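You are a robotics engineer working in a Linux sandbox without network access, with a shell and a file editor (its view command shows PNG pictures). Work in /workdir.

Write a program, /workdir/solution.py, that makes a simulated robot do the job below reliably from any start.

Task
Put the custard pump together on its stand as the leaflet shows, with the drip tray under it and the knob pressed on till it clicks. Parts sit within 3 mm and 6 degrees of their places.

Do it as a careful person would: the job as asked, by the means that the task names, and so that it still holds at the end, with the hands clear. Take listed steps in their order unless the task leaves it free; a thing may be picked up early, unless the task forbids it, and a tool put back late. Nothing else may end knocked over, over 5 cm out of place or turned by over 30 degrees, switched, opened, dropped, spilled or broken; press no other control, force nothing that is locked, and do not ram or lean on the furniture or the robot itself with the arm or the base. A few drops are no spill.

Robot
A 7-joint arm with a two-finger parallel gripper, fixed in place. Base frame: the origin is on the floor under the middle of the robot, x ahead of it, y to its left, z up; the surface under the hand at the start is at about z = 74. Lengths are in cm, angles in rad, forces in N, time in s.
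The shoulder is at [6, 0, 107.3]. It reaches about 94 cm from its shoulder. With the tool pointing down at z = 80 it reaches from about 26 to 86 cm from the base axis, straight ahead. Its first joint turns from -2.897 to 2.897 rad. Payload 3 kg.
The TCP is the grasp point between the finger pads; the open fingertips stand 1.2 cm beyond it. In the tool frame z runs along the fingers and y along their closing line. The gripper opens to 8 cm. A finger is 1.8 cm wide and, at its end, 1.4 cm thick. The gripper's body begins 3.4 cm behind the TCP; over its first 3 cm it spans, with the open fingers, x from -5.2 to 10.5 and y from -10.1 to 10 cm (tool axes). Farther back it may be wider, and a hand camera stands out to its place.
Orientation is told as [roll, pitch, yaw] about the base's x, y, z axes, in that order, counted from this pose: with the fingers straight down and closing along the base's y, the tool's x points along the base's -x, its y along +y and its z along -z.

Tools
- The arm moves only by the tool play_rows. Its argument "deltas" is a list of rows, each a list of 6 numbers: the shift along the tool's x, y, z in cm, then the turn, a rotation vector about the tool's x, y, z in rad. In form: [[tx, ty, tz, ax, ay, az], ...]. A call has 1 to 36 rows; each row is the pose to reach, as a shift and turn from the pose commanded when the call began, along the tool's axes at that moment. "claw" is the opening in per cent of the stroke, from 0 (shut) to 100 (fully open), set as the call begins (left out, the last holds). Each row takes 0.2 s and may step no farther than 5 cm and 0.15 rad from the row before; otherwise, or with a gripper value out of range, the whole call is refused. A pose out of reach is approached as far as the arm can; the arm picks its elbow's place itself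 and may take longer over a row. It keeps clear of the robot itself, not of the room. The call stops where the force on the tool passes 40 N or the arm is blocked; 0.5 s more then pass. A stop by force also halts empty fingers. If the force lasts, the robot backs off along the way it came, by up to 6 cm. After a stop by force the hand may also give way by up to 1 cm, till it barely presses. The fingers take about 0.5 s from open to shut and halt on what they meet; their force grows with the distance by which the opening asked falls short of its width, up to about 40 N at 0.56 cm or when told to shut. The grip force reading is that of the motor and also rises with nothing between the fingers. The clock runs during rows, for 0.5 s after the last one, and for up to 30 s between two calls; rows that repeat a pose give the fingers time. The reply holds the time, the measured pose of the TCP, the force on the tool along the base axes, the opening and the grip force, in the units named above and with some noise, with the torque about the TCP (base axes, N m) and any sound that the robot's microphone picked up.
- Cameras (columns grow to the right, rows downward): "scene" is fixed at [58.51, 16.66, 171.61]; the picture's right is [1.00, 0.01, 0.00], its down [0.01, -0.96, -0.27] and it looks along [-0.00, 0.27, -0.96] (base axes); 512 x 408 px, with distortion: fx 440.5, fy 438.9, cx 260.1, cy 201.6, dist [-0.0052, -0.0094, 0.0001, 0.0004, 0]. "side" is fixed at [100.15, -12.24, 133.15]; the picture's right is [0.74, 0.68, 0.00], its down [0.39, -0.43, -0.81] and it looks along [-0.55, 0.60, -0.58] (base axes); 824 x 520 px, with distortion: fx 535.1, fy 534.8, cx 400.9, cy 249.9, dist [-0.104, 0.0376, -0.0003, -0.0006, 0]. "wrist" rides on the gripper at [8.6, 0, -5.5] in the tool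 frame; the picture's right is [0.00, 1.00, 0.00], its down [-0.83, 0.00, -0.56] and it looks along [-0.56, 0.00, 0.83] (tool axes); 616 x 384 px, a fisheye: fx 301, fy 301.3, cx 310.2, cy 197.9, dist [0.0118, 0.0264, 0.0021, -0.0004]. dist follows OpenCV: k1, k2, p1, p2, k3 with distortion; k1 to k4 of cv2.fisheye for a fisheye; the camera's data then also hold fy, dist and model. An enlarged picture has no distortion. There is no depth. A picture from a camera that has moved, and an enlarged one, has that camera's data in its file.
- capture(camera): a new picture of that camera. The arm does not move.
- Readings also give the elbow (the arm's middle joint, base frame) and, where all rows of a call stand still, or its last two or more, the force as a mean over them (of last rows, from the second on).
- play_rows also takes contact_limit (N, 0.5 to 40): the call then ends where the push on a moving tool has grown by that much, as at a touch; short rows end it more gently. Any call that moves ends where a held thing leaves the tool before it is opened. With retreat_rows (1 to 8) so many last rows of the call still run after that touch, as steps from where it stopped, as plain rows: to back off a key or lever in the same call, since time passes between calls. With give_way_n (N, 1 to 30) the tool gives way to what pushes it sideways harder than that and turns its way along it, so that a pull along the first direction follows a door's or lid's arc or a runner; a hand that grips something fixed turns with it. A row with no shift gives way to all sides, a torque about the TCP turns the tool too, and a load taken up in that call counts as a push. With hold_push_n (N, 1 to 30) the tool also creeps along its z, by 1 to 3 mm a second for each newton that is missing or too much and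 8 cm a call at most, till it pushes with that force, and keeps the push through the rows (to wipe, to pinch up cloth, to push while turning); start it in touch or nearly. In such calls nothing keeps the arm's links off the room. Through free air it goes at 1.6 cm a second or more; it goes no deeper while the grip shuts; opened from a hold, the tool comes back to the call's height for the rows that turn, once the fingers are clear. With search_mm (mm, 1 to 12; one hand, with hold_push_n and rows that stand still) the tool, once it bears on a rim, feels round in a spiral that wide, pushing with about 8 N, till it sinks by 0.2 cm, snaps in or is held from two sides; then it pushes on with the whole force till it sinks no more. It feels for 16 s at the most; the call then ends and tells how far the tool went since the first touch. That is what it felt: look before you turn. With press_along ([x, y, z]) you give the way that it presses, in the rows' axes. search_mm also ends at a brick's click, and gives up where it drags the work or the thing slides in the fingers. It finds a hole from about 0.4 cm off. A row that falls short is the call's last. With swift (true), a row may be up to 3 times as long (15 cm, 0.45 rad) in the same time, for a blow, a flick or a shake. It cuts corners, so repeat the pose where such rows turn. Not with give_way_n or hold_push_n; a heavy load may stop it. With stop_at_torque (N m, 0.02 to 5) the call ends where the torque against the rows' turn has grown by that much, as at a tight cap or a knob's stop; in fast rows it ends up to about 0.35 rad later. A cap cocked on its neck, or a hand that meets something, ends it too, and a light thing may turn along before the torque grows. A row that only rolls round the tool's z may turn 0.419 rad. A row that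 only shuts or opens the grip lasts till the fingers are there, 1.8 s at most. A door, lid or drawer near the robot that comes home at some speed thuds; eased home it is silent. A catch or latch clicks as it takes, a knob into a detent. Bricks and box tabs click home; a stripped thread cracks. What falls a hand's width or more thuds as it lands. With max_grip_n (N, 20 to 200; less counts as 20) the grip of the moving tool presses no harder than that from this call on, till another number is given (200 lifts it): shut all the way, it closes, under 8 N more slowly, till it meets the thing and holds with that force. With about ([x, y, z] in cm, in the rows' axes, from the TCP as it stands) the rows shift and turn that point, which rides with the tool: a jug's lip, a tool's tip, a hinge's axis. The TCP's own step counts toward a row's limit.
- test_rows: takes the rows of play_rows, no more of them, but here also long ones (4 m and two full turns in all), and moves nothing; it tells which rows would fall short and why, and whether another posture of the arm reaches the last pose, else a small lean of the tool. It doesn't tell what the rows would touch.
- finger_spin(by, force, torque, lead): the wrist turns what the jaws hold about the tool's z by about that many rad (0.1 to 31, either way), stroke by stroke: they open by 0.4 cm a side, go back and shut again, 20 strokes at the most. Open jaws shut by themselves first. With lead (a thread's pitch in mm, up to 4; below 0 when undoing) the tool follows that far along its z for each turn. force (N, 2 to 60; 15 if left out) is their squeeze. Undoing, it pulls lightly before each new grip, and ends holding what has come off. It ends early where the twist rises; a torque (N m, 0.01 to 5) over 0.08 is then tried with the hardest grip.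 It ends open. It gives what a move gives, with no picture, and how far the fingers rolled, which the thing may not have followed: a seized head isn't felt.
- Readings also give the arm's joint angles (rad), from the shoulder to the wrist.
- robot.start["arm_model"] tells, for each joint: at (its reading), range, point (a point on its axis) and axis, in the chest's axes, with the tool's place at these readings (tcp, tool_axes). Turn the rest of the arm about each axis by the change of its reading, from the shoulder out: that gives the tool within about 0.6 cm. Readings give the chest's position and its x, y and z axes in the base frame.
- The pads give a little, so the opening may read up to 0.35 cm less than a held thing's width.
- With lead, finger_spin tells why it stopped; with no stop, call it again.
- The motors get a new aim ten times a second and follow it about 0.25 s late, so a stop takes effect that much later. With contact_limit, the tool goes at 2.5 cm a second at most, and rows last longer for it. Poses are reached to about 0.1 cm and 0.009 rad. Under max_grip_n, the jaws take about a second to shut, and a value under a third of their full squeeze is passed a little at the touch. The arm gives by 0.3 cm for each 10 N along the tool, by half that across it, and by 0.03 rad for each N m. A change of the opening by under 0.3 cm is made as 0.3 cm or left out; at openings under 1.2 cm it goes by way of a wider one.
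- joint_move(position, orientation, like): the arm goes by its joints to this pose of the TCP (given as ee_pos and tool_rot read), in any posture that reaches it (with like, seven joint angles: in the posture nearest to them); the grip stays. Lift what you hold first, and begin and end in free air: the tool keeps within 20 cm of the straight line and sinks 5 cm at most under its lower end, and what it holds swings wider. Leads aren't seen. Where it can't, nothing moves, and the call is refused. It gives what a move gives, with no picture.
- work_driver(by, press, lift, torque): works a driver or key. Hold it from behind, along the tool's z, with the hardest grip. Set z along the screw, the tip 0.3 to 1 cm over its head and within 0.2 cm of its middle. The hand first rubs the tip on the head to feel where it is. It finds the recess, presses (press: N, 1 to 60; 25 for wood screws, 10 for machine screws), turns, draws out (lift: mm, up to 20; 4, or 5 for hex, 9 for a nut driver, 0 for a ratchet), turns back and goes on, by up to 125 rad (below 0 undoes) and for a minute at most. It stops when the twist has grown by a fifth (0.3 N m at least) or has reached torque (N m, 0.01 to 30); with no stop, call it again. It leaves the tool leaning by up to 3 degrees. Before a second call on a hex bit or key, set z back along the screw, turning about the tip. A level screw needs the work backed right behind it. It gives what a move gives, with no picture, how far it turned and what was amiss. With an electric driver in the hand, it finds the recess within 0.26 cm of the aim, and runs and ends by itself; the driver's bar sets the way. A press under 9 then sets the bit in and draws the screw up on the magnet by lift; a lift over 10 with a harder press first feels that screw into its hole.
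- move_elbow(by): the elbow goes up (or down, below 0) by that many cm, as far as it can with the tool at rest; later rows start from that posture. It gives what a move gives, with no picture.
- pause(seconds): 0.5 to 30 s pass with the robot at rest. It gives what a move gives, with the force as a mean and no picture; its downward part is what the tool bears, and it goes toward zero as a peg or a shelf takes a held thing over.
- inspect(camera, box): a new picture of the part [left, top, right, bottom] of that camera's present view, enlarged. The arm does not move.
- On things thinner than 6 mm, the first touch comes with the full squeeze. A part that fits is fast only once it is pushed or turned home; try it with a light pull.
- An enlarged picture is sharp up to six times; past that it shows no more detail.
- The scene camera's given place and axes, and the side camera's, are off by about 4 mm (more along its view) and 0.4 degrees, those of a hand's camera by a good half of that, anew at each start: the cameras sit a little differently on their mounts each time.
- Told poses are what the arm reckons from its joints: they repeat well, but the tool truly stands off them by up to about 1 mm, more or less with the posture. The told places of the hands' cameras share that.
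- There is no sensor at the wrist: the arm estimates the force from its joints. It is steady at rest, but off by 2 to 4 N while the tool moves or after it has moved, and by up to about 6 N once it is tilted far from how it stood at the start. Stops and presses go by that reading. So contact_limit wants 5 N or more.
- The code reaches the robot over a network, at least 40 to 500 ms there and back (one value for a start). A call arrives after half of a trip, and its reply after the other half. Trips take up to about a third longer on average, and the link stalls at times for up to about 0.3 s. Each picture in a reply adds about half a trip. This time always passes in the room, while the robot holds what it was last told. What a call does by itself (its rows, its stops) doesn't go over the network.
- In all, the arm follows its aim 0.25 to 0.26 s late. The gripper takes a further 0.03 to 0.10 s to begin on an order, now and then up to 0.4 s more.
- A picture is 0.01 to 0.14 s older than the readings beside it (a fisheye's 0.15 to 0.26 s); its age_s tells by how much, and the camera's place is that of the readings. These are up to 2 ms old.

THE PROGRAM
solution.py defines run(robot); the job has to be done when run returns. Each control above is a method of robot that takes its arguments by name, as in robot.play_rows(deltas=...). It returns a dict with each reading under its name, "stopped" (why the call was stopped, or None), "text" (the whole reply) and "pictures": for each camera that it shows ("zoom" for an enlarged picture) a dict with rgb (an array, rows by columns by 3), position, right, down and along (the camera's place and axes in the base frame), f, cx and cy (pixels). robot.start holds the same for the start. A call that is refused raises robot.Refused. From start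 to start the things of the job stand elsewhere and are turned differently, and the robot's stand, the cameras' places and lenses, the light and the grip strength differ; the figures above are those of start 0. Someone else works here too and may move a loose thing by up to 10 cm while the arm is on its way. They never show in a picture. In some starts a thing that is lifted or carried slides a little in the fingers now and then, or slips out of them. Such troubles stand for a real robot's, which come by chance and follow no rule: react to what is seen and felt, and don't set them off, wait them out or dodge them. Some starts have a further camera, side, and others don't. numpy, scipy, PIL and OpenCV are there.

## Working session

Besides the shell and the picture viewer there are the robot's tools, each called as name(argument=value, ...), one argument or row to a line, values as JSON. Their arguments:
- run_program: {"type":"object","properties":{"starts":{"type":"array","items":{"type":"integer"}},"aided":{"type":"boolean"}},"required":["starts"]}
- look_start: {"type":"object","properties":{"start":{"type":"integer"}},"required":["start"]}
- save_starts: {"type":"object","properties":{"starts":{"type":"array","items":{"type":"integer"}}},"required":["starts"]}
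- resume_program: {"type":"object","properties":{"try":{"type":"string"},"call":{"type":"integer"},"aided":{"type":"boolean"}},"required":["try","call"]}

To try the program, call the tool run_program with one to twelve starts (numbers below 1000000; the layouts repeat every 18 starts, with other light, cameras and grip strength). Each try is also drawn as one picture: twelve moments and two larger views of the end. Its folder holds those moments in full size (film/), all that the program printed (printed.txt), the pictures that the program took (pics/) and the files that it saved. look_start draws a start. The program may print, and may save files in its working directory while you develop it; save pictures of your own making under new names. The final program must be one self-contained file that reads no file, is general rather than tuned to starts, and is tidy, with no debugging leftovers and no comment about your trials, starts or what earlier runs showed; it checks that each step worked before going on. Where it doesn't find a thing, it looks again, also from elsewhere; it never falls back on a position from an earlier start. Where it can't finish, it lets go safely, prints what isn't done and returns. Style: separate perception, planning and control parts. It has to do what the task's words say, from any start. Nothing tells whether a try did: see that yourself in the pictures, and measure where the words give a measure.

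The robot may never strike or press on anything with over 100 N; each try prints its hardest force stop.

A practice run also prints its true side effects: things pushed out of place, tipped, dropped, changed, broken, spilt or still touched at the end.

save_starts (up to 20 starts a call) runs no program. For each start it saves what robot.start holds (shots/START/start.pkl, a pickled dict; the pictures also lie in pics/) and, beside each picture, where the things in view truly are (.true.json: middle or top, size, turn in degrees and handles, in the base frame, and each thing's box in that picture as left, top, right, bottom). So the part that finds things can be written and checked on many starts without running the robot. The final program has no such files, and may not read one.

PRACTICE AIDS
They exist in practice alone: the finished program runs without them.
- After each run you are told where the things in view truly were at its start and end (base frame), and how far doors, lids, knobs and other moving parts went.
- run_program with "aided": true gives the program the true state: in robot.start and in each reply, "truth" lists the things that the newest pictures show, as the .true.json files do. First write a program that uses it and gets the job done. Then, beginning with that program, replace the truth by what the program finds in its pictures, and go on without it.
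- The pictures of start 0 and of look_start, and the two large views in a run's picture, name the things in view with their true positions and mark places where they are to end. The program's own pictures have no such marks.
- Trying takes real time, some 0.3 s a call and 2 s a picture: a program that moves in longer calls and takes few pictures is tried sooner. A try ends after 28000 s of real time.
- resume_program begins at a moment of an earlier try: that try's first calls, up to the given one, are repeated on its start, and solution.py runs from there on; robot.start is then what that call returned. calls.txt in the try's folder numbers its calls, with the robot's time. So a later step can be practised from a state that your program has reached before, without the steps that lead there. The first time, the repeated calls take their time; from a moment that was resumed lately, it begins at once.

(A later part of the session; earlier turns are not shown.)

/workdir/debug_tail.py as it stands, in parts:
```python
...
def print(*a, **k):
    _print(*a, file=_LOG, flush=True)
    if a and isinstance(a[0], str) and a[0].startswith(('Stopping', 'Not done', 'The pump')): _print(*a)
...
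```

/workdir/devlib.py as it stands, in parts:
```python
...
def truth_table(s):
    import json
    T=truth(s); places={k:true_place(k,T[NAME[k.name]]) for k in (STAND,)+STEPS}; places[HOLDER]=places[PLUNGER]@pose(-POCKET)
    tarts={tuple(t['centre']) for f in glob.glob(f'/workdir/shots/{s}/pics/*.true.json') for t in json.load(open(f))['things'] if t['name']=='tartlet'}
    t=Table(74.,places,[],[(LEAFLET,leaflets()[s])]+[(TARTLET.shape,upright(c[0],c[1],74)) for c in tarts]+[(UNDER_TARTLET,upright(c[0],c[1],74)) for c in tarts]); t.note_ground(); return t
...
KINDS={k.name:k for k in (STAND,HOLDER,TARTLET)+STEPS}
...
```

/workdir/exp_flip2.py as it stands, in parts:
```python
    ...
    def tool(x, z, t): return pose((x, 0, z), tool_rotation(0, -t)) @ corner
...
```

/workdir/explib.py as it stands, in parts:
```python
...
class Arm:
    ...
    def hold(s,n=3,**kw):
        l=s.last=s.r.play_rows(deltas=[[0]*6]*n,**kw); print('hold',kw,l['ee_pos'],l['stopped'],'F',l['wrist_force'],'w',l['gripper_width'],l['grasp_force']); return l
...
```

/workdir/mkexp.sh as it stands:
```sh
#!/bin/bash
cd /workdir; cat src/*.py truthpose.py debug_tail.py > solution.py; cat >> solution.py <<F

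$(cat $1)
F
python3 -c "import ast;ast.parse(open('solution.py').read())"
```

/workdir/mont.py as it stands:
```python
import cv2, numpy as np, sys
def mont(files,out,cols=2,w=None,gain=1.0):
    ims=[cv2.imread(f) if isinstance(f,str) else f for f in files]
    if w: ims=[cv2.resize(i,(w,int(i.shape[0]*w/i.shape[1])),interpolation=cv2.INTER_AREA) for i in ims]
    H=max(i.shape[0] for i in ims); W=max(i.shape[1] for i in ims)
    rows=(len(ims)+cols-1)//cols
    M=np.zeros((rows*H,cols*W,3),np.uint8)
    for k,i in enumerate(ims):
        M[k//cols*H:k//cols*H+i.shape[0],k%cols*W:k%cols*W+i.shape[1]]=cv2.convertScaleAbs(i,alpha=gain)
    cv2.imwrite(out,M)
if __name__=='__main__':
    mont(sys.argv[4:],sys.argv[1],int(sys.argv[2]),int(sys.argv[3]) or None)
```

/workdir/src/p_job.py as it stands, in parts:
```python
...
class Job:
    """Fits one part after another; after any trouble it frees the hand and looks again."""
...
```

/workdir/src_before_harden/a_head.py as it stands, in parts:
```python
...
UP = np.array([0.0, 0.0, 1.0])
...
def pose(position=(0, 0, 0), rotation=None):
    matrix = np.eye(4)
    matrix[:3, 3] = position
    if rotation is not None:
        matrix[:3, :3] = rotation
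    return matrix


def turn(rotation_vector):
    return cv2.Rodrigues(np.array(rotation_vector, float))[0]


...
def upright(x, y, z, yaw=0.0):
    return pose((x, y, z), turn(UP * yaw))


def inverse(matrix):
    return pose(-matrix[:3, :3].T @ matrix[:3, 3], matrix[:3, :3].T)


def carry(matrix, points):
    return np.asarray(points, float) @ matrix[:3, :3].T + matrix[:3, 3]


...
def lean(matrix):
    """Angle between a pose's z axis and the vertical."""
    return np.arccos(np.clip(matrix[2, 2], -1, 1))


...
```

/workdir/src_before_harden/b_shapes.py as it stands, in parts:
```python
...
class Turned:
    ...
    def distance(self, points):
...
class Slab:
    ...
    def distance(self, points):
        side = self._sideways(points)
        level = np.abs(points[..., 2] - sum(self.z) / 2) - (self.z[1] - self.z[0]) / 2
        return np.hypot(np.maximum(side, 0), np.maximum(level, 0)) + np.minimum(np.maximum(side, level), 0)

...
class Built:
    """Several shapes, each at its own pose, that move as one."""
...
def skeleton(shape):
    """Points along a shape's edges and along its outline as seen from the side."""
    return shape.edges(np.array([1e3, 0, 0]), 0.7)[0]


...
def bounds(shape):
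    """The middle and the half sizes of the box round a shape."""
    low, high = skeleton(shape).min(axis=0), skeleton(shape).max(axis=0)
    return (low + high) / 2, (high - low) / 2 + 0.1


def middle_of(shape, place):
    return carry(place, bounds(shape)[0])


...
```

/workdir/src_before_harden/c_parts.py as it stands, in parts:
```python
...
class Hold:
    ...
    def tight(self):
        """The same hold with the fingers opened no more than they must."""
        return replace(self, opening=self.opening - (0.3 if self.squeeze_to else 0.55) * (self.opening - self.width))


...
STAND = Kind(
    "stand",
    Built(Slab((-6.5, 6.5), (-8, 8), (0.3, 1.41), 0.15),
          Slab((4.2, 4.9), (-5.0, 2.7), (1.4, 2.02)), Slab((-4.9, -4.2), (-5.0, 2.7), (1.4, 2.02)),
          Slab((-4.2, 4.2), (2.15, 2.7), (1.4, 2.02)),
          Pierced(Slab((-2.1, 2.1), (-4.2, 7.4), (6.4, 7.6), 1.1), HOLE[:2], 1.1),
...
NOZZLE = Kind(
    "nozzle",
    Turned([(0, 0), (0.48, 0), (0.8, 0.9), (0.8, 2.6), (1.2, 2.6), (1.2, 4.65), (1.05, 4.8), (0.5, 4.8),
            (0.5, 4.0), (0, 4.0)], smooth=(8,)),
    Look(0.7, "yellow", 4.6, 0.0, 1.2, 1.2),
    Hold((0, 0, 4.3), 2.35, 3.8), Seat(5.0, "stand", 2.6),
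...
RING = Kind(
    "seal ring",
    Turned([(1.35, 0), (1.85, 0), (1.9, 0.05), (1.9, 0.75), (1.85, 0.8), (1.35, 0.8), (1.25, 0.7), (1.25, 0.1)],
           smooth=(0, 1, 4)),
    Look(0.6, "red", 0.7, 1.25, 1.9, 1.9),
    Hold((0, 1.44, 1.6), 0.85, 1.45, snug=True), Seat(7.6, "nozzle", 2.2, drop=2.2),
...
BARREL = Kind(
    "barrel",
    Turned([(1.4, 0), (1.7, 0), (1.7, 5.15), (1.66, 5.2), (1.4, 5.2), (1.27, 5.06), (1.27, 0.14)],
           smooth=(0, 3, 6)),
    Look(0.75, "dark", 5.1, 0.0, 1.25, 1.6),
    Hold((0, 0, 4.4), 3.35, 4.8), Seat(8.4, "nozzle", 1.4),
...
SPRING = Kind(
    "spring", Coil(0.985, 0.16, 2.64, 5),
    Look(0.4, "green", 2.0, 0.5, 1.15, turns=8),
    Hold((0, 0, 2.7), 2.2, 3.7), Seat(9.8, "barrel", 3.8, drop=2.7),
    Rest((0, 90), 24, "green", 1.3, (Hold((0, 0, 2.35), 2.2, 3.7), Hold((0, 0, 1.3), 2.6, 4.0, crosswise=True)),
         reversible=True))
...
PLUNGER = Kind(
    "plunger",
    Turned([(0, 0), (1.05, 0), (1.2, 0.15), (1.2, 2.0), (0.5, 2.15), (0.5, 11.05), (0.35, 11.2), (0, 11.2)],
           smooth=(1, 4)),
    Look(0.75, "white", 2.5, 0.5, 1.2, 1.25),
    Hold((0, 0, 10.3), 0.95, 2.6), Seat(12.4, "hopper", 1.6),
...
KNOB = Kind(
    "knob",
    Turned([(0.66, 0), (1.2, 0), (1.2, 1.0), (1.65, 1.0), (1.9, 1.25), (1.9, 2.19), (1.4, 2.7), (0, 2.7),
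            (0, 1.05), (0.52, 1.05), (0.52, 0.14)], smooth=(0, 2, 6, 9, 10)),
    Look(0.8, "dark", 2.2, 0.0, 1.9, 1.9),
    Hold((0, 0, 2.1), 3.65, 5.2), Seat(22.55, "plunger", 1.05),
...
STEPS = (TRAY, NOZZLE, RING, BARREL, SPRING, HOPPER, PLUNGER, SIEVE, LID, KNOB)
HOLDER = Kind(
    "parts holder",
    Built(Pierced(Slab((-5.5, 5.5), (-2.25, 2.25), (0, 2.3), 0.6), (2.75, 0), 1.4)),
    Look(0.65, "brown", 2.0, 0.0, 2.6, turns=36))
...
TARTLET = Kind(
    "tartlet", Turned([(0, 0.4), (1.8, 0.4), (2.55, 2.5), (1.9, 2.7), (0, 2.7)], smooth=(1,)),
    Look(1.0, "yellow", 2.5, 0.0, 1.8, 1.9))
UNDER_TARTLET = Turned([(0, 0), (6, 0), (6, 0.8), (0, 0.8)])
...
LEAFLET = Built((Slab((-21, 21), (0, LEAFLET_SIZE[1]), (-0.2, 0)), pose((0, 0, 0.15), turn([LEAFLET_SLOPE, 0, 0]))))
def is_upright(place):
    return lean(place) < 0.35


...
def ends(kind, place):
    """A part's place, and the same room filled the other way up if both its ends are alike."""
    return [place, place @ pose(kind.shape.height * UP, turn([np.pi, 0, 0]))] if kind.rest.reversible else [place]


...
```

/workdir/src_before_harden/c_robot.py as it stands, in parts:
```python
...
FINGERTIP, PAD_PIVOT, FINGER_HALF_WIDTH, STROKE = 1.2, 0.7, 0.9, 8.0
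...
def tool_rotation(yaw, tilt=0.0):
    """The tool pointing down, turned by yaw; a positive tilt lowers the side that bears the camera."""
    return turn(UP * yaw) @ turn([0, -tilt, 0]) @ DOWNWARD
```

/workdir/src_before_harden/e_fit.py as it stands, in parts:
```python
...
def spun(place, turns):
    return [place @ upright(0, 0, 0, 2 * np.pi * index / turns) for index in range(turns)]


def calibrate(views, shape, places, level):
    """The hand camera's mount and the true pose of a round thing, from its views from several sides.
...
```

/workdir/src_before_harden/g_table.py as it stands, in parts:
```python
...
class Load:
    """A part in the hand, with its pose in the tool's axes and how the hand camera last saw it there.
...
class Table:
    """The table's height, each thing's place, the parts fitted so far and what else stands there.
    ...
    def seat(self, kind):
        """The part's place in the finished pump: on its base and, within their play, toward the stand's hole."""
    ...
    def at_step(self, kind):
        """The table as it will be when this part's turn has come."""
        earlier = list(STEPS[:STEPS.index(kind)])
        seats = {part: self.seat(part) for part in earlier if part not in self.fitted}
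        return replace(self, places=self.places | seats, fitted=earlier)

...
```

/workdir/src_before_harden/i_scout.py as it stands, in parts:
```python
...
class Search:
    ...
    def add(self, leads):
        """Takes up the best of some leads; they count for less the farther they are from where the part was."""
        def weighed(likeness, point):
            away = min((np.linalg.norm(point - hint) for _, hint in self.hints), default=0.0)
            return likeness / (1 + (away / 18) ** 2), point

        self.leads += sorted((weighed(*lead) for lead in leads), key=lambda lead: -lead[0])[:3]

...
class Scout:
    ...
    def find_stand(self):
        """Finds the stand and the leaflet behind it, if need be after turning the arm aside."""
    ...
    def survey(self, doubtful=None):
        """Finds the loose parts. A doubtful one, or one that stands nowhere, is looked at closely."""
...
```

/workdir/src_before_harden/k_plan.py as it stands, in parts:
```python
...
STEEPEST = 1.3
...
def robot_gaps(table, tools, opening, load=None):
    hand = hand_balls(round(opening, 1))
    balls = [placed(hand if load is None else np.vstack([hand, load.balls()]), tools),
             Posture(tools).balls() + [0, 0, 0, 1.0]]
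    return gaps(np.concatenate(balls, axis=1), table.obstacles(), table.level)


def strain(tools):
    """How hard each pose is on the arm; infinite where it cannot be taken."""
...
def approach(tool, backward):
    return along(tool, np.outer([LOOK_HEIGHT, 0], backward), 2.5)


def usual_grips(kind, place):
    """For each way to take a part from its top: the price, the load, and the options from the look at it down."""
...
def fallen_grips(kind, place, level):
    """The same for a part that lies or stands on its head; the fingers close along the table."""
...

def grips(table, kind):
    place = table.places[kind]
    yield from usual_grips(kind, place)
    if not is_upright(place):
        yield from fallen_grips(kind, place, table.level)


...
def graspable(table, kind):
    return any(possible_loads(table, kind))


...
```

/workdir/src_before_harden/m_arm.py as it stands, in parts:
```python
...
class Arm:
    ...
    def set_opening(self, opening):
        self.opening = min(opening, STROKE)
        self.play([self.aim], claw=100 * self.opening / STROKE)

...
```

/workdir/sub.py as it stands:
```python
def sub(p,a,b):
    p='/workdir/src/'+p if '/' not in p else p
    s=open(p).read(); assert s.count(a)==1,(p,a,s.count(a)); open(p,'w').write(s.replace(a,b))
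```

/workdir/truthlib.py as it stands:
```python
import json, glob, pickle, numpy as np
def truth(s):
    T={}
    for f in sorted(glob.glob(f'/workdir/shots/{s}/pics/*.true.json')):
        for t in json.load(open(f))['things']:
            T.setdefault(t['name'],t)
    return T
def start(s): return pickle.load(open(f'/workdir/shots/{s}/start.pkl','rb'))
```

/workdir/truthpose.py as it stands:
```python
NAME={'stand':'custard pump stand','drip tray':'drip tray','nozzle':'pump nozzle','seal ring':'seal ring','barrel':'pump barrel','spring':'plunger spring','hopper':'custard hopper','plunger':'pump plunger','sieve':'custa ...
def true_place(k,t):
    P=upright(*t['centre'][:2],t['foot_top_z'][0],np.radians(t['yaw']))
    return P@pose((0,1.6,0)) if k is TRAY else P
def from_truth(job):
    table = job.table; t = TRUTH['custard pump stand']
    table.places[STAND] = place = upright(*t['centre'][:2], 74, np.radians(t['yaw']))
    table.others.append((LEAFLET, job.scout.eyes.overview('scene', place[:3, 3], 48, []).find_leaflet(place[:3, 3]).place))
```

```bash
cd /workdir && sed -n 120,200p debug_tail.py; cat L; cat > exp_resume100.py <<'EOF'
def _run(robot):
    job = Job(robot); table = job.table; scout = job.scout
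    job.arm.set_opening(STROKE)
    scout.find_stand()
    for k in STEPS[:1]:
        table.places[k] = table.seat(k); table.fitted.append(k)
    lost = upright(*job.arm.tool[:2, 3], table.level)
    table.places[NOZZLE] = lost; scout.examined.add(NOZZLE)
    scout.survey(); scout.calibrate()
    scout.survey(NOZZLE)
    names = {x.shape: x.name for x in (STAND, HOLDER, TARTLET) + STEPS}; names[LEAFLET] = 'leaflet'; names[UNDER_TARTLET] = 'under'
    pickle.dump(dict(level=table.level, places={k.name: p for k, p in table.places.items()}, others=[(names[s], p) for s, p in table.others], ground=table.ground), open('table.pkl', 'wb'))
    print('The pump', table.places[NOZZLE], graspable(table, NOZZLE))
EOF
./mkexp.sh exp_resume100.py
```

```text
    t = TRUTH.get(NAME.get(kind.name))
    print('   find', 'zoom' if self.view.lens is None else 'wide', kind.name, ' '.join('%.2f%s' % (m.score, ('@%.1f' % np.linalg.norm(carry(m.place, [0, -1.6 * (kind is TRAY), 0])[:2] - t['centre'][:2]) if t else '@%s' % m.place[:2, 3].round())) for m in r))
    return r
Overview.find = _ofind2
_strays = Overview.strays
def _strays2(self, kind, *a):
    r = _strays(self, kind, *a); t = TRUTH.get(NAME.get(kind.name))
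    print('   strays', kind.name, ' '.join('%.2f@%s' % (l, p[:2].round()) for l, p in r[:3]), 'true', t and (t['centre'], t['tilt']))
    return r
Overview.strays = _strays2
_sv = Scout.survey
def _sv2(self, doubtful=None):
    print('SURVEY %s (after #%d)' % (doubtful and doubtful.name, SPY.n)); _sv(self, doubtful)
    for k in (STAND,) + FINDING_ORDER:
        if k not in self.table.fitted: print('   placed', k.name, (self.table.places[k][:3, 3].round(1), off(k, self.table.places[k])) if k in self.table.places else 'MISSING')
Scout.survey = _sv2
_run = run
def run(robot):
    global SPY
    SPY = Spy(robot); t0 = time.time()
    try: _run(SPY)
    except Exception: print(traceback.format_exc()); _print(traceback.format_exc().strip().split('\n')[-1])
    print('real time %.0f cpu %.0f' % (time.time() - t0, time.process_time()))
#!/bin/bash
# L run start [from-pattern]: short log
f=$(ls -d /workdir/runs/$1_start$2)/log.txt
grep -v "inspect\|capture\|^  #.*joint\[\|find wide\|find zoom\|placed\|^  File\|^    [ ~^a-z]" $f | cut -c1-${W:-150}
```

resume_program(
  try="062_start100",
  call=94,
  aided=true,
)

```text
start 100: the program ran to its end; ended at 410 s after 77 calls; force stops 0; side effects: none; picture: runs/063_start100/film.png
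truly, at the start (base frame, cm): custard pump stand middle [61.1, 39.0, 77.8], turned -136.0 degrees; drip tray middle [65.9, 18.7, 74.9], turned -110.0 degrees; pump nozzle middle [76.2, 33.7, 76.4], turned -131.0 degrees; seal ring middle [51.8, 17.8, 74.4], turned -147.0 degrees; pump barrel middle [85.7, 22.3, 76.6], turned -27.0 degrees; plunger spring middle [78.9, 11.0, 75.3], turned -142.0 degrees; custard hopper middle [46.4, 54.9, 77.6], turned -149.0 degrees; pump plunger middle [74.9, 26.1, 80.1], turned -35.0 degrees; custard sieve middle [31.9, 45.3, 75.0], turned -53.0 degrees; hopper lid middle [44.0, 36.6, 75.3], turned -42.0 degrees; plunger knob middle [73.4, 7.7, 75.3], turned 137.0 degrees
truly, at the end (base frame, cm): custard pump stand middle [61.1, 39.0, 77.8], turned -136.0 degrees; drip tray middle [58.5, 41.7, 76.4], turned -135.0 degrees; pump nozzle middle [65.9, 39.7, 77.4], turned -129.0 degrees; seal ring middle [51.8, 17.8, 74.4], turned -147.0 degrees; pump barrel middle [85.7, 22.3, 76.6], turned -27.0 degrees; plunger spring middle [78.9, 11.0, 75.3], turned -142.0 degrees; custard hopper middle [46.4, 54.9, 77.6], turned -149.0 degrees; pump plunger middle [74.9, 26.1, 80.1], turned -35.0 degrees; custard sieve middle [31.9, 45.3, 75.0], turned -53.0 degrees; hopper lid middle [44.0, 36.6, 75.3], turned -42.0 degrees; plunger knob middle [73.4, 7.7, 75.3], turned 137.0 degrees; pump parts holder middle [72.6, 27.7, 75.1], turned -35.0 degrees; custard pump leaflet middle [73.0, 56.9, 87.3], turned -41.0 degrees; tartlet middle [95.2, 12.4, 75.5], turned -75.0 degrees; tartlet middle [89.2, 6.5, 75.5], turned -125.0 degrees; narrow tray middle [86.3, 3.5, 74.4], turned -45.0 degrees
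The pump [[-0.33  0.53  0.78 64.05]
 [ 0.1   0.84 -0.53 40.91]
 [-0.94 -0.1  -0.33 78.06]
 [ 0.    0.    0.    1.  ]] False
```

```bash
cd /workdir && W=170 ./L 063 100 | grep -v "^  #" | tail -40; ls runs/063_start100 | tr '\n' ' '
```

```text
SURVEY None (after #4)
   resting plunger 0.02 moved [ 0.22 -0.22  0.  ] err [-4.33  3.16  0.  ] tilt 0.0/0
   resting plunger 0.44 moved [ 0.05 -0.03 -0.  ] err [ 0.    0.18 -0.  ] tilt 0.0/0
CALIBRATE  (after #19)
   mount [ 0.12 -0.03 -0.26] [-0.05 -0.07  0.02] place [44.01 36.61 73.92] wobble 0.026
SURVEY nozzle (after #38)
   resting plunger 0.44 moved [-0.   -0.01 -0.  ] err [ 0.11  0.05 -0.08] tilt 0.0/0
   resting plunger 0.02 moved [ 0.17 -0.21  0.  ] err [-4.22  3.01 -0.08] tilt 0.0/0
   strays nozzle 0.35@[90.  7.] 0.35@[96. 13.] 0.30@[84.  1.] true ([65.9, 39.7, 77.4], 109)
   strays nozzle 0.96@[77. -4.] 0.35@[89.  8.] 0.35@[83.  2.] true ([65.9, 39.7, 77.4], 109)
EXAMINE nozzle (after #45)
   fallen nozzle 0.06 lead [59.7 40.5 78.9] err [-2.97  1.83  4.89] tilt 158.0/109 cpu 29
EXAMINE nozzle (after #52)
   fallen nozzle 0.03 lead [59.7 40.5 81.5] err [-4.01  2.55  6.78] tilt 169.1/109 cpu 19
   strays nozzle 0.35@[90.  7.] 0.35@[96. 13.] 0.30@[84.  1.] true ([65.9, 39.7, 77.4], 109)
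   strays nozzle 0.96@[77. -4.] 0.35@[89.  8.] 0.35@[83.  2.] true ([65.9, 39.7, 77.4], 109)
EXAMINE nozzle (after #63)
   fallen nozzle 0.33 lead [65.9 38.4 73.9] err [ 0.02 -0.07 -0.14] tilt 109.3/109 cpu 24
The pump [[-0.33  0.53  0.78 64.05]
 [ 0.1   0.84 -0.53 40.91]
 [-0.94 -0.1  -0.33 78.06]
 [ 0.    0.    0.    1.  ]] False
real time 164 cpu 93
calls.txt film film.png fit_014_plunger.jpg fit_043_plunger.jpg fit_050_fallen_nozzle.jpg fit_052_fallen_nozzle.jpg fit_054_fallen_nozzle.jpg fit_056_fallen_nozzle.jpg fit_069_fallen_nozzle.jpg fit_073_fallen_nozzle.jpg fits.pkl log.txt pics printed.txt solution.py table.pkl 
```

```bash
cd /workdir && cat why.py | head -60; cat devlib.py | head -40; grep -n "def strays" -B2 -A32 src/f_find.py; sed -n 140,202p src/c_parts.py
```

```text
import sys
name,seeds_=sys.argv[1],eval(sys.argv[2])
sys.argv=['x',name,'[]']
exec(open('/workdir/bench_plan.py').read())
ims=[]
for seed in seeds_:
    t=fallen_table(seed); c=t.places[kind][:3,3]
    im=np.full((400,400,3),255,np.uint8)
    for sh,pl in t.solids():
        p=carry(pl,skeleton(sh)); 
        for q in p:
            col=(0,0,255) if sh is kind.shape else (int(min(255,(q[2]-74)*14)),120,0)
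            cv2.circle(im,(int(200+(q[0]-c[0])*8),int(200-(q[1]-c[1])*8)),1,col,-1)
    d=unit((SHOULDER-c)*[1,1,0]); cv2.arrowedLine(im,(40,40),(int(40+30*d[0]),int(40-30*d[1])),(0,0,0),2)
    cv2.putText(im,'%d r=%.0f'%(seed,np.linalg.norm((c-SHOULDER)[:2])),(100,20),0,.6,(0,0,0),1); ims.append(im)
    names=['table']+[k.name for k in t.places]+['other']*len(t.others)
    best=[]
    for price,load,options in grips(t,kind):
        for o in options:
            s=strain(o).max()
            if not np.isfinite(s): continue
            g=robot_gaps(t,o,load.hold.opening).min(axis=1)
            best.append((g.min(),names[g.argmin()],load.hold.point,round(np.degrees(np.arccos(-o[-1][2,2])))))
    best.sort(key=lambda b:-b[0]); print(seed,len(best),[(round(b[0],2),)+b[1:] for b in best[:3]])
while len(ims)%3: ims.append(ims[0]*0)
cv2.imwrite('/tmp/m.jpg',np.vstack([np.hstack(ims[i:i+3]) for i in range(0,len(ims),3)]))
import glob,sys,time,pickle
sys.path.insert(0,'/workdir')
SRC=''.join(open(f).read() for f in sorted(glob.glob('/workdir/src/*.py')))
exec(compile(SRC,'/tmp/all.py','exec')); open('/tmp/all.py','w').write(SRC)
from truthlib import truth,start
import mont
np.set_printoptions(precision=2,suppress=True,linewidth=170)
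exec(open('/workdir/truthpose.py').read())
def leaflets():
    try: return pickle.load(open('/workdir/leaflets.pkl','rb'))
    except Exception:
        L=[]
        for s in range(18):
            c=np.array(truth(s)['custard pump stand']['centre']); c[2]=74
            L.append(Overview(View(start(s)['pictures']['scene']),c,48).find_leaflet(c).place)
        pickle.dump(L,open('/workdir/leaflets.pkl','wb')); return L
def truth_table(s):
    import json
    T=truth(s); places={k:true_place(k,T[NAME[k.name]]) for k in (STAND,)+STEPS}; places[HOLDER]=places[PLUNGER]@pose(-POCKET)
    tarts={tuple(t['centre']) for f in glob.glob(f'/workdir/shots/{s}/pics/*.true.json') for t in json.load(open(f))['things'] if t['name']=='tartlet'}
    t=Table(74.,places,[],[(LEAFLET,leaflets()[s])]+[(TARTLET.shape,upright(c[0],c[1],74)) for c in tarts]+[(UNDER_TARTLET,upright(c[0],c[1],74)) for c in tarts]); t.note_ground(); return t
def loadpic(f):
    import json
    d=json.load(open(f[:-3]+'json')); d['rgb']=cv2.imread(f)[:,:,::-1].copy(); return d
def draw(view,shape,place,tag=''):
    im=view.rgb[:,:,::-1].copy()
    for u in Tracing(view,shape,place).pixels(place): cv2.circle(im,tuple(np.int32(np.round(u*16))),14,(255,0,255),-1,cv2.LINE_AA,4)
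    cv2.putText(im,tag,(5,22),0,.7,(0,255,0),2); return im
KINDS={k.name:k for k in (STAND,HOLDER,TARTLET)+STEPS}
def load_views(run,d):
    out=[]
    for v in d['views']:
        view=View(loadpic(picfiles(run)[v['n']]),v['mount'])
        if v['screens']:
            view.screens=Built(*[(({'leaflet':LEAFLET,'under':UNDER_TARTLET}.get(s) or KINDS[s].shape) if isinstance(s,str) else Slab(*s),p) for s,p in v['screens']])
        out.append(view)
    return out
def records(run,fn): return [d for d in pickle.load(open('/workdir/runs/%s/fits.pkl'%run,'rb')) if d['fn']==fn]
def err(kind,place,t):
    c=carry(place,[0,-1.6*(kind is TRAY),0.9 if kind is TRAY else kind.shape.height/2])
92-        return sorted(zip(score[peaks], self.grid[peaks]), key=lambda peak: -peak[0])
93-
94:    def strays(self, kind, solids, earlier=None):
95-        """Patches that have the kind's colour and size, however it lies, as (likeness, point).
96-
97-        What an earlier view showed too counts for less, and so does what shows on top of the known solids.
98-        """
99-        patch = self.colours[kind.rest.colour] * (0.35 + 0.65 * self.open)
100-        if earlier is not None:
101-            change = np.abs(self.view.softened(1.0) / (earlier.softened(1.0) + 8) - 0.95).max(axis=2)
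102-            patch = patch * ramp(cv2.dilate(change, np.ones((3, 3), np.uint8)), 0.12, 0.3)
103-        radius, rise = min(kind.look.outer + 0.3, 4.5), min(kind.look.outer, 2.0) * UP
104-        pixels = self.view.project(self.grid + rise)
105-        patch = sample(patch, pixels) * self.view.shows(pixels)
106-        score = (cv2.filter2D(patch, -1, self._disc(0, radius)[0])
107-                 - cv2.filter2D(patch, -1, self._disc(radius + 1.5, radius + 3)[0]))
108-        leads = []
109-        for likeness, point in self._peaks(score, 0.08, radius + 1.5):
110-            ray = point + rise + np.outer(np.arange(30, 0, -0.3), unit(self.view.eye - point))
111-            leads.append((likeness, next(iter(ray[solids.distance(ray) < 0.15]), point)))
112-        return leads
113-
114-    def find(self, kind, count=3):
115-        """Upright places where the kind may stand, best first, scored by colour and edges."""
116-        matches = []
117-        for likeness, point in self._peaks(self.likeness(kind.look), 0.2, max(kind.look.outer, 1.5))[:count]:
118-            turns = kind.look.turns if kind.look.turns > 8 else 1
119-            slack = np.array([1, 1, 0, 0, 0, 0.2 * (turns > 1)])
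120-            match = locate(self.view, kind.shape, spun(upright(*point), turns), 2.6 if turns > 1 else 0.5, slack)
121-            matches.append(Match(match.place, 0.5 * likeness + match.score))
122-        return ranked(matches)
123-
124-    def find_leaflet(self, near):
125-        """The leaflet that faces the robot's side of the table from behind the point `near`."""
126-        width, length = LEAFLET_SIZE
           smooth=(1, 4)),
    Look(0.75, "white", 2.5, 0.5, 1.2, 1.25),
    Hold((0, 0, 10.3), 0.95, 2.6), Seat(12.4, "hopper", 1.6),
    Rest((0, 94), 0, "white", 1.5,
         (*(Hold((0, 0, height), 0.95, 2.6) for height in (10.3, 8.0, 5.5, 3.6)), Hold((0, 0, 1.1), 2.35, 3.8))))
SIEVE = Kind(
    "sieve",
    Turned([(0.68, 0), (4.86, 0), (4.86, 0.95), (4.52, 0.95), (4.52, 0.3), (0.9, 0.3), (0.9, 2.08), (0.68, 2.1),
            (0.55, 1.95), (0.55, 0.13)], smooth=(0, 5, 9)),
    Look(0.7, "yellow", 0.9, 0.0, 4.85, 4.85),
    Hold((0, 0, 2.45), 1.7, 3.2), Seat(16.8, "plunger", 6.8, drop=1.7), Rest((0, 180), 40, "yellow", 0.5))
LID = Kind(
    "lid",
    Turned([(0.7, 0.6), (4.5, 0.6), (4.5, 0), (4.8, 0), (4.95, 0.15), (4.95, 0.6), (5.41, 0.6), (5.41, 0.89),
            (5.32, 1.01), (1.1, 1.0), (1.1, 2.55), (1.05, 2.6), (0.76, 2.6), (0.55, 2.4), (0.55, 0.75)],
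           smooth=(0, 1, 2, 3, 5, 9, 11, 14)),
    Look(0.9, "white", 1.0, 1.2, 5.4, 5.4),
    Hold((0, 0, 2.55), 2.1, 3.6), Seat(18.8, "plunger", 4.2),
    Rest((0, 180), 72, "white", 0.8, tuple(Hold((0, side, -0.27), 0.3, 2.0) for side in (-4.72, 4.72))))
KNOB = Kind(
    "knob",
    Turned([(0.66, 0), (1.2, 0), (1.2, 1.0), (1.65, 1.0), (1.9, 1.25), (1.9, 2.19), (1.4, 2.7), (0, 2.7),
            (0, 1.05), (0.52, 1.05), (0.52, 0.14)], smooth=(0, 2, 6, 9, 10)),
    Look(0.8, "dark", 2.2, 0.0, 1.9, 1.9),
    Hold((0, 0, 2.1), 3.65, 5.2), Seat(22.55, "plunger", 1.05),
    Rest((0, 58, 90, 180), 20, "dark", 1.5,
         (Hold((0, 0, 1.7), 3.65, 5.2), Hold((0, 0, -0.2), 2.35, 3.9), Hold((0, 0, 1.35), 2.65, 4.4, crosswise=True))))

STEPS = (TRAY, NOZZLE, RING, BARREL, SPRING, HOPPER, PLUNGER, SIEVE, LID, KNOB)

HOLDER = Kind(
    "parts holder",
    Built(Pierced(Slab((-5.5, 5.5), (-2.25, 2.25), (0, 2.3), 0.6), (2.75, 0), 1.4)),
    Look(0.65, "brown", 2.0, 0.0, 2.6, turns=36))
FINDING_ORDER = (SIEVE, LID, HOLDER, PLUNGER, HOPPER, TRAY, RING, SPRING, KNOB, NOZZLE, BARREL)
POCKET = np.array([2.75, 0.0, 0.5])
TARTLET = Kind(
    "tartlet", Turned([(0, 0.4), (1.8, 0.4), (2.55, 2.5), (1.9, 2.7), (0, 2.7)], smooth=(1,)),
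    Look(1.0, "yellow", 2.5, 0.0, 1.8, 1.9))
UNDER_TARTLET = Turned([(0, 0), (6, 0), (6, 0.8), (0, 0.8)])
LEAFLET_SIZE = np.array([42.0, 30.3])
LEAFLET_SLOPE = np.radians(62)
LEAFLET = Built((Slab((-21, 21), (0, LEAFLET_SIZE[1]), (-0.2, 0)), pose((0, 0, 0.15), turn([LEAFLET_SLOPE, 0, 0]))))


def is_upright(place):
    return lean(place) < 0.35


def resting(kind, point, angle, yaw):
    """The place of a part that rests at a point, anchor over it, with its axis leaning by an angle toward yaw."""
    place = pose(rotation=turn(yaw * UP) @ turn([0, angle, 0])) @ pose(-kind.rest.anchor * UP)
    return shifted(place, point - (lowest(kind.shape, place) if angle else place[2, 3]) * UP)


def ends(kind, place):
    """A part's place, and the same room filled the other way up if both its ends are alike."""
    return [place, place @ pose(kind.shape.height * UP, turn([np.pi, 0, 0]))] if kind.rest.reversible else [place]


def squared(place, direction):
    """A round part's place, spun about its axis so that its y comes nearest to a direction."""
    return place @ upright(0, 0, 0, heading(direction @ place[:3, :3]) - np.pi / 2)
```

```bash
cd /workdir && cat bench_plan.py; cat > why100.py <<'EOF'
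exec(open('/workdir/devlib.py').read())
def load_table(f, fitted):
    d=pickle.load(open(f,'rb'))
    sh=lambda s: {'leaflet':LEAFLET,'under':UNDER_TARTLET}.get(s) or KINDS[s].shape
    return Table(d['level'],{KINDS[k]:p for k,p in d['places'].items()},list(STEPS[:fitted]),[(sh(s),p) for s,p in d['others']],d['ground'])
if __name__=='__main__':
    t=load_table('runs/063_start100/table.pkl',1); kind=NOZZLE
    print(inverse(t.places[STAND])@t.places[kind])
    names=['table']+[k.name for k in t.places]+['leaflet']+['other']*len(t.others)
    best=[]
    for price,load,options in grips(t,kind):
        for o in options:
            s=strain(o).max()
            G=robot_gaps(t,o,load.hold.tight().opening); g=G.min(axis=1)
            best.append((round(g.min(),2),names[g.argmin()],int(G[g.argmin()].argmin()),load.hold.point,round(np.degrees(np.arccos(-o[-1][2,2]))),round(s,1)))
    best.sort(key=lambda b:-b[0])
    for b in best[:14]: print(b)
EOF
python3 why100.py
```

```text
exec(open('/workdir/devlib.py').read())
kind=[k for k in STEPS if k.name.split()[-1]==sys.argv[1]][0]; seeds=eval(sys.argv[2]); V=len(sys.argv)>3
def fallen_table(seed):
    rng=np.random.default_rng(seed); t=truth_table(seed%18).at_step(kind); origin=t.places[kind][:3,3]*[1,1,0]+74*UP
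    solids=Built(*t.solids([kind])); leans=[a for a in kind.rest.leans if a and not (a==180 and kind is HOPPER)]
    toward=unit((t.seat(kind)[:3,3]-origin)*[1,1,0])
    def free(p): return solids.distance(carry(p,skeleton(kind.shape))).min()>0.02 and cv2.pointPolygonTest(t.ground,p[:2,3].tolist(),True)>-3 and t.may_hold(p[:3,3])
    while True:
        a=leans[0] if rng.random()<.55 else rng.choice(leans); yaw=rng.uniform(0,6.28)
        p=resting(kind,origin+toward*rng.uniform(0,6)+np.r_[rng.normal(0,3.5,2),0],np.radians(a),yaw)
        if free(p): break
    if a==90 and rng.random()<.5:
        d=turn(yaw*UP)[:,1]*rng.choice([-1,1])*.1
        for _ in range(rng.integers(20,120)):
            if not free(shifted(p,d)): break
            p=shifted(p,d)
    t.places[kind]=p; return t
ok=0
for seed in seeds:
    t=fallen_table(seed); t0=time.time(); story=['%d@%s'%(round(np.degrees(lean(t.places[kind]))),t.places[kind][:2,3].round())]
    for _ in range(5):
        p=preparation(t,kind,AWKWARD+2*_)
        if p is None: break
        a=round(np.degrees(lean(p[1]))); story.append(('' if p[0] is kind else p[0].name.split()[-1]+':')+'%d'%a); spot=p[1]
        if 0<a<=p[0].rest.rights: spot=upright(*middle_of(p[0].shape,spot)[:2],74)
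        elif a>=95: spot=resting(p[0],np.r_[carry(spot,p[0].rest.anchor*UP)[:2],74],np.pi/2,heading(spot[:,2]))
        t.places[p[0]]=spot
    c=fitting_cost(t,kind); ok+=np.isfinite(c)
    print(kind.name,seed,' > '.join(story),'fit %.0f'%c,'' if np.isfinite(c) else 'FAIL graspable=%s'%graspable(t,kind),'%.0fs'%(time.time()-t0),flush=True)
print(kind.name,'ok',ok,'of',len(seeds))
[[ 0.16 -0.97 -0.18 -3.36]
 [-0.3  -0.23  0.93  0.77]
 [-0.94 -0.1  -0.33  4.14]
 [ 0.    0.    0.    1.  ]]/workdir/why100.py:15: RuntimeWarning: invalid value encountered in arccos
  best.append((round(g.min(),2),names[g.argmin()],int(G[g.argmin()].argmin()),load.hold.point,round(np.degrees(np.arccos(-o[-1][2,2]))),round(s,1)))
Traceback (most recent call last):
  File "/workdir/why100.py", line 15, in <module>
    best.append((round(g.min(),2),names[g.argmin()],int(G[g.argmin()].argmin()),load.hold.point,round(np.degrees(np.arccos(-o[-1][2,2]))),round(s,1)))
                                                                                                ~~~~~^^^^^^^^^^^^^^^^^^^^^^^^^^^^^^^^^^^^
ValueError: cannot convert float NaN to integer
```

```bash
cd /workdir && sed -i 's/np.arccos(-o\[-1\]\[2,2\])/np.arccos(min(1,-o[-1][2,2]))/' why100.py && python3 why100.py | sed 's/np.float64//g'
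```

```text
[[ 0.16 -0.97 -0.18 -3.36]
 [-0.3  -0.23  0.93  0.77]
 [-0.94 -0.1  -0.33  4.14]
 [ 0.    0.    0.    1.  ]]
((-0.03), 'nozzle', 3, (0, 0, 2.4), 48, (inf))
((-0.06), 'drip tray', 3, (0, 0, 2.4), 42, (inf))
((-0.12), 'table', 3, (0, 0, 2.4), 42, (inf))
((-0.17), 'drip tray', 3, (0, 0, 2.4), 18, (10.1))
((-0.17), 'drip tray', 3, (0, 0, 2.4), 18, (6.9))
((-0.17), 'drip tray', 3, (0, 0, 2.4), 34, (inf))
((-0.17), 'drip tray', 3, (0, 0, 2.4), 34, (inf))
((-0.17), 'drip tray', 3, (0, 0, 2.4), 34, (inf))
((-0.17), 'drip tray', 3, (0, 0, 2.4), 34, (inf))
((-0.18), 'drip tray', 3, (0, 0, 2.4), 42, (inf))
((-0.19), 'drip tray', 3, (0, 0, 2.4), 26, (inf))
((-0.19), 'drip tray', 3, (0, 0, 2.4), 26, (inf))
((-0.24), 'drip tray', 3, (0, 0, 2.4), 48, (inf))
((-0.27), 'drip tray', 3, (0, 0, 2.4), 26, (inf))
```

```bash
cd /workdir && python3 -c "import mujoco" 2>&1 | tail -1; cat > gen_stand.py <<'EOF'
exec(open('/workdir/devlib.py').read())
out={}
for kind in (NOZZLE,RING,BARREL,SPRING,KNOB,PLUNGER):
    sk=skeleton(kind.shape); sk=sk[::max(1,len(sk)//250)]
    com=bounds(kind.shape)[0] if kind is not PLUNGER else np.array([0,0,3.8])
    for seed in range(36):
        rng=np.random.default_rng(seed+1000*STEPS.index(kind)); t=truth_table(seed%18).at_step(kind)
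        c=t.seat(kind)[:3,3]*[1,1,0]
        solids=Built(*[(s,p) for s,p in t.solids([kind]) if np.linalg.norm((p[:3,3]-c)[:2])<24])
        def free(p):
            q=carry(p,sk); return q[:,2].min()>74 and solids.distance(q).min()>0.0
        while True:
            xy=rng.normal(0,4.5,2)
            loc=carry(inverse(t.places[STAND]),c+np.r_[xy,74])
            if abs(loc[0])>8 or abs(loc[1])>9.5 or np.hypot(*xy)<2.0: continue
            p=pose(c+np.r_[xy,78.6],turn(rng.uniform(0,6.28)*UP)@turn([0,0 if kind is RING else np.pi/2,0]))@pose(-com)
            if free(p): break
        for it in range(900):
            m=carry(p,com); s=0.15 if it<500 else 0.06
            d=np.r_[rng.normal(0,s*.5,2),0]; w=rng.normal(0,s*.5,3)*[1,1,.3]
            d[2]=-0.25*np.linalg.norm(d)-abs(rng.normal(0,s*.3))
            q=pose(m+d,turn(w))@pose(-m)@p
            if free(q): p=q
        out[kind.name,seed]=p
    print(kind.name,[(round(np.degrees(lean(out[kind.name,s]))),round(float(carry(out[kind.name,s],com)[2]-74),1)) for s in range(12)],flush=True)
pickle.dump(out,open('onstand.pkl','wb'))
EOF
time python3 gen_stand.py
cat > bench_stand.py <<'EOF'
exec(open('/workdir/devlib.py').read())
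P=pickle.load(open('onstand.pkl','rb'))
for kind in [k for k in STEPS if k.name.split()[-1] in sys.argv[1].split(',')]:
    ok=0; bad=[]; t0=time.time()
    for seed in range(36):
        t=truth_table(seed%18).at_step(kind); t.places[kind]=min(ends(kind,P[kind.name,seed]),key=lean)
        g=graspable(t,kind); ok+=g
        if not g: bad.append('%d:%s/%d'%(seed,carry(inverse(t.places[STAND]),middle_of(kind.shape,t.places[kind])).round(1).tolist(),np.degrees(lean(t.places[kind]))))
    print(kind.name,ok,'of 36','%.0fs'%(time.time()-t0),' '.join(bad).replace(', ',','),flush=True)
EOF
(python3 bench_stand.py nozzle,ring,barrel > /tmp/a.txt &  python3 bench_stand.py spring,knob,plunger > /tmp/b.txt; wait); cat /tmp/a.txt /tmp/b.txt
```

```text
nozzle [(77, 2.8), (98, 2.9), (106, 1.8), (100, 3.0), (89, 2.6), (87, 3.7), (43, 2.1), (105, 1.8), (63, 2.4), (89, 2.9), (64, 1.5), (88, 3.2)]
seal ring [(28, 1.2), (11, 2.1), (22, 2.5), (0, 1.8), (7, 2.4), (20, 2.8), (44, 1.6), (14, 2.2), (28, 3.0), (38, 1.5), (11, 2.8), (7, 2.4)]
barrel [(69, 2.5), (106, 2.3), (90, 3.4), (94, 3.3), (106, 2.3), (106, 2.3), (110, 2.4), (110, 2.4), (90, 1.7), (103, 2.8), (94, 3.2), (89, 3.5)]
spring [(110, 3.1), (122, 3.1), (88, 2.7), (91, 2.4), (114, 2.2), (89, 2.7), (91, 1.0), (66, 2.6), (36, 1.3), (111, 3.2), (71, 2.7), (91, 3.7)]
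knob [(76, 2.9), (61, 3.1), (97, 3.8), (63, 3.0), (9, 1.5), (60, 3.4), (60, 3.1), (64, 3.4), (89, 3.6), (87, 3.3), (9, 1.5), (80, 3.3)]
plunger [(94, 3.1), (106, 2.4), (105, 2.4), (103, 2.2), (106, 2.5), (79, 1.8), (82, 1.7), (103, 2.1), (101, 1.9), (103, 2.8), (84, 1.5), (88, 2.7)]
nozzle 15 of 36 26s 0:[0.3,-3.9,2.8]/77 1:[2.9,1.3,2.9]/97 7:[-7.4,-2.8,1.8]/105 8:[2.7,-7.0,2.4]/62 9:[-2.0,0.0,2.9]/88 10:[3.6,-8.9,1.5]/63 11:[-3.2,-3.1,3.2]/87 15:[4.2,-9.7,1.1]/77 16:[-7.0,-2.8,1.8]/106 18:[2.9,-1.1,2.9]/77 19:[-3.3,-3.2,3.2]/92 20:[5.8,1.5,2.5]/76 21:[1.9,-6.6,2.6]/109 27:[-1.0,1.5,2.9]/80 28:[-2.2,-7.6,2.1]/43 29:[-4.0,-2.9,3.0]/90 30:[8.2,-0.4,1.1]/77 31:[-3.8,-3.9,2.9]/77 32:[-6.0,3.6,2.3]/56 34:[-7.7,-5.9,1.1]/77 35:[-3.5,-6.2,2.6]/84
seal ring 18 of 36 9s 3:[-4.4,6.2,1.8]/0 4:[1.5,0.8,2.4]/7 5:[2.9,0.7,2.8]/19 7:[4.6,2.0,2.2]/13 11:[-2.8,-5.3,2.4]/7 12:[-5.4,-4.8,2.1]/13 13:[-1.5,-2.3,2.1]/0 15:[-1.7,-1.7,2.1]/0 18:[-0.4,0.6,2.7]/18 20:[3.8,2.5,2.4]/19 21:[2.3,-4.8,2.9]/13 23:[1.7,-3.5,2.1]/0 26:[-3.2,-3.7,2.4]/7 28:[-2.8,-6.3,2.4]/19 29:[-3.2,-1.1,2.3]/5 30:[-2.6,-1.0,2.7]/18 31:[-0.6,-0.4,2.1]/0 34:[3.6,3.1,2.6]/25
barrel 12 of 36 43s 1:[7.9,-6.4,2.3]/74 2:[-2.6,-2.7,3.4]/89 6:[5.3,-3.1,2.4]/70 9:[5.8,-0.8,2.8]/76 10:[2.4,-4.9,3.2]/86 11:[0.1,0.4,3.5]/88 13:[4.0,1.0,3.3]/86 14:[-4.7,-6.7,2.3]/73 15:[-3.1,2.0,3.2]/86 16:[-4.1,-2.1,3.3]/86 18:[5.6,0.6,2.6]/67 19:[-0.5,-8.2,2.3]/73 20:[-8.5,-3.5,2.3]/74 21:[7.5,1.4,2.3]/74 23:[2.0,-1.4,3.4]/89 25:[-5.0,4.8,3.1]/89 26:[5.5,-2.0,3.2]/83 27:[-2.2,2.0,3.3]/86 28:[5.4,-2.8,2.5]/70 29:[-3.8,4.6,3.2]/87 30:[-6.8,3.4,2.3]/73 32:[3.1,4.1,3.4]/83 34:[2.3,-7.4,2.6]/66 35:[-6.7,-2.1,2.5]/68
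spring 7 of 36 43s 0:[-0.2,-4.5,3.1]/69 1:[2.7,-0.0,3.2]/58 2:[-3.7,-3.9,2.7]/88 3:[3.0,5.9,2.4]/89 4:[-2.8,-8.4,2.2]/66 5:[0.2,-4.0,2.7]/89 6:[-8.3,-3.6,1.0]/89 7:[-2.1,3.6,2.6]/65 9:[3.0,-0.6,3.2]/68 10:[-5.7,-4.2,2.7]/71 12:[-2.4,-0.1,2.7]/88 13:[1.2,0.4,2.7]/89 14:[-2.7,0.5,3.2]/67 15:[0.3,-0.3,2.7]/87 16:[-2.3,-4.5,2.7]/89 17:[-8.0,1.7,1.0]/88 18:[-1.3,-3.6,2.7]/89 19:[-1.3,0.4,2.7]/88 20:[2.1,0.1,2.7]/88 21:[-2.1,-0.2,2.7]/89 22:[-2.8,-4.8,3.1]/55 23:[-8.0,0.4,1.0]/89 24:[-5.8,2.3,2.4]/88 26:[-3.1,-8.9,1.3]/77 30:[-5.1,3.3,2.4]/88 31:[-0.7,-4.8,3.1]/39 32:[2.0,-4.2,2.7]/89 33:[-5.1,3.6,2.4]/89 34:[-7.2,-5.1,1.8]/48
plunger 20 of 36 38s 7:[8.7,-3.2,1.7]/103 9:[2.2,3.5,2.4]/102 15:[1.3,-1.6,2.6]/95 16:[2.0,0.5,2.4]/97 17:[-2.2,2.0,2.5]/91 20:[-7.7,-0.5,1.4]/98 21:[1.0,0.2,2.5]/96 22:[-1.9,-1.5,2.5]/96 23:[-0.3,-3.7,2.4]/92 24:[-4.2,-4.1,2.4]/76 25:[0.3,0.4,2.4]/92 28:[-6.4,-4.6,1.4]/100 31:[-3.3,3.8,2.5]/92 33:[1.2,-1.4,2.9]/91 34:[-4.2,-2.4,2.3]/94 35:[-2.8,-7.0,2.1]/80
knob 15 of 36 28s 2:[3.8,-1.9,3.8]/96 5:[1.9,-2.5,3.4]/59 7:[2.9,-0.1,3.4]/63 8:[-2.7,0.2,3.6]/89 9:[5.6,-1.8,3.3]/86 10:[-7.9,-1.6,1.5]/9 12:[2.9,4.9,3.1]/60 15:[5.6,4.3,3.1]/61 18:[4.0,4.5,3.1]/60 20:[2.8,-0.9,3.4]/61 22:[-3.2,3.9,3.3]/88 23:[8.3,-1.5,1.7]/60 24:[1.7,-1.1,3.4]/60 25:[1.7,-3.6,3.4]/61 26:[-5.8,1.4,3.1]/60 27:[-3.6,2.5,3.6]/61 29:[2.2,-3.8,3.4]/59 30:[-4.7,-0.2,3.9]/93 31:[-2.1,-5.3,3.6]/78 32:[1.5,-4.5,3.3]/156 33:[8.2,4.3,1.7]/59
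real	1m45.521s
user	1m44.935s
sys	0m0.099s
```

```bash
cd /workdir && cp -r src src_062 && python3 - <<'EOF'
from sub import sub
sub('k_plan.py', '''def grips(table, kind):
    place = table.places[kind]
    yield from usual_grips(kind, place)
    if not is_upright(place):
        yield from fallen_grips(kind, place, table.level)
''', '''def slanted_grips(kind, place):
    """The same for a part in a tight spot: from any side of its axis, if need be with the fingertips alone."""
    holds = [hold for hold in kind.rest.holds if not any(hold.point[:2])]
    for bite, hold, end, side in itertools.product((0.8, 0.4), holds, ends(kind, place), (0, np.pi)):
        for tilt in (0,) if hold.crosswise else np.radians(np.arange(-90, 91, 15)):
            rotation = tool_rotation(side + np.pi / 2 * hold.crosswise, tilt)
            grip = pose(hold.point, turn([0, np.pi / 2, 0]) @ rotation) @ pose((bite - FINGERTIP) * UP)
            tools = [tool for spot in spun(end, 36) if (tool := spot @ grip)[2, 2] < -np.cos(STEEPEST)]
            if tools:
                yield (8 + 6 * (1 - bite), Load(kind, hold, inverse(grip)),
                       [approach(tool, -tool[:3, 2]) for tool in tools])


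def grips(table, kind):
    place = table.places[kind]
    yield from usual_grips(kind, place)
    if not is_upright(place):
        yield from fallen_grips(kind, place, table.level)
    yield from slanted_grips(kind, place)
''')
EOF
(python3 bench_stand.py nozzle,ring,barrel > /tmp/a.txt &  python3 bench_stand.py spring,knob,plunger > /tmp/b.txt; wait); cat /tmp/a.txt /tmp/b.txt
```

```text
nozzle 21 of 36 45s 0:[0.3,-3.9,2.8]/77 1:[2.9,1.3,2.9]/97 8:[2.7,-7.0,2.4]/62 9:[-2.0,0.0,2.9]/88 11:[-3.2,-3.1,3.2]/87 16:[-7.0,-2.8,1.8]/106 18:[2.9,-1.1,2.9]/77 21:[1.9,-6.6,2.6]/109 27:[-1.0,1.5,2.9]/80 28:[-2.2,-7.6,2.1]/43 29:[-4.0,-2.9,3.0]/90 30:[8.2,-0.4,1.1]/77 31:[-3.8,-3.9,2.9]/77 34:[-7.7,-5.9,1.1]/77 35:[-3.5,-6.2,2.6]/84
seal ring 19 of 36 33s 3:[-4.4,6.2,1.8]/0 4:[1.5,0.8,2.4]/7 5:[2.9,0.7,2.8]/19 7:[4.6,2.0,2.2]/13 11:[-2.8,-5.3,2.4]/7 12:[-5.4,-4.8,2.1]/13 13:[-1.5,-2.3,2.1]/0 15:[-1.7,-1.7,2.1]/0 18:[-0.4,0.6,2.7]/18 20:[3.8,2.5,2.4]/19 23:[1.7,-3.5,2.1]/0 26:[-3.2,-3.7,2.4]/7 28:[-2.8,-6.3,2.4]/19 29:[-3.2,-1.1,2.3]/5 30:[-2.6,-1.0,2.7]/18 31:[-0.6,-0.4,2.1]/0 34:[3.6,3.1,2.6]/25
barrel 25 of 36 58s 2:[-2.6,-2.7,3.4]/89 11:[0.1,0.4,3.5]/88 13:[4.0,1.0,3.3]/86 15:[-3.1,2.0,3.2]/86 21:[7.5,1.4,2.3]/74 23:[2.0,-1.4,3.4]/89 27:[-2.2,2.0,3.3]/86 29:[-3.8,4.6,3.2]/87 30:[-6.8,3.4,2.3]/73 32:[3.1,4.1,3.4]/83 34:[2.3,-7.4,2.6]/66
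spring 10 of 36 73s 0:[-0.2,-4.5,3.1]/69 1:[2.7,-0.0,3.2]/58 2:[-3.7,-3.9,2.7]/88 3:[3.0,5.9,2.4]/89 4:[-2.8,-8.4,2.2]/66 5:[0.2,-4.0,2.7]/89 6:[-8.3,-3.6,1.0]/89 7:[-2.1,3.6,2.6]/65 9:[3.0,-0.6,3.2]/68 12:[-2.4,-0.1,2.7]/88 13:[1.2,0.4,2.7]/89 14:[-2.7,0.5,3.2]/67 15:[0.3,-0.3,2.7]/87 16:[-2.3,-4.5,2.7]/89 17:[-8.0,1.7,1.0]/88 18:[-1.3,-3.6,2.7]/89 19:[-1.3,0.4,2.7]/88 20:[2.1,0.1,2.7]/88 21:[-2.1,-0.2,2.7]/89 23:[-8.0,0.4,1.0]/89 24:[-5.8,2.3,2.4]/88 26:[-3.1,-8.9,1.3]/77 30:[-5.1,3.3,2.4]/88 31:[-0.7,-4.8,3.1]/39 32:[2.0,-4.2,2.7]/89 33:[-5.1,3.6,2.4]/89
plunger 23 of 36 70s 7:[8.7,-3.2,1.7]/103 9:[2.2,3.5,2.4]/102 15:[1.3,-1.6,2.6]/95 16:[2.0,0.5,2.4]/97 20:[-7.7,-0.5,1.4]/98 21:[1.0,0.2,2.5]/96 22:[-1.9,-1.5,2.5]/96 23:[-0.3,-3.7,2.4]/92 25:[0.3,0.4,2.4]/92 28:[-6.4,-4.6,1.4]/100 31:[-3.3,3.8,2.5]/92 33:[1.2,-1.4,2.9]/91 34:[-4.2,-2.4,2.3]/94
knob 22 of 36 50s 5:[1.9,-2.5,3.4]/59 7:[2.9,-0.1,3.4]/63 10:[-7.9,-1.6,1.5]/9 12:[2.9,4.9,3.1]/60 18:[4.0,4.5,3.1]/60 20:[2.8,-0.9,3.4]/61 22:[-3.2,3.9,3.3]/88 24:[1.7,-1.1,3.4]/60 25:[1.7,-3.6,3.4]/61 26:[-5.8,1.4,3.1]/60 27:[-3.6,2.5,3.6]/61 29:[2.2,-3.8,3.4]/59 31:[-2.1,-5.3,3.6]/78 33:[8.2,4.3,1.7]/59
```

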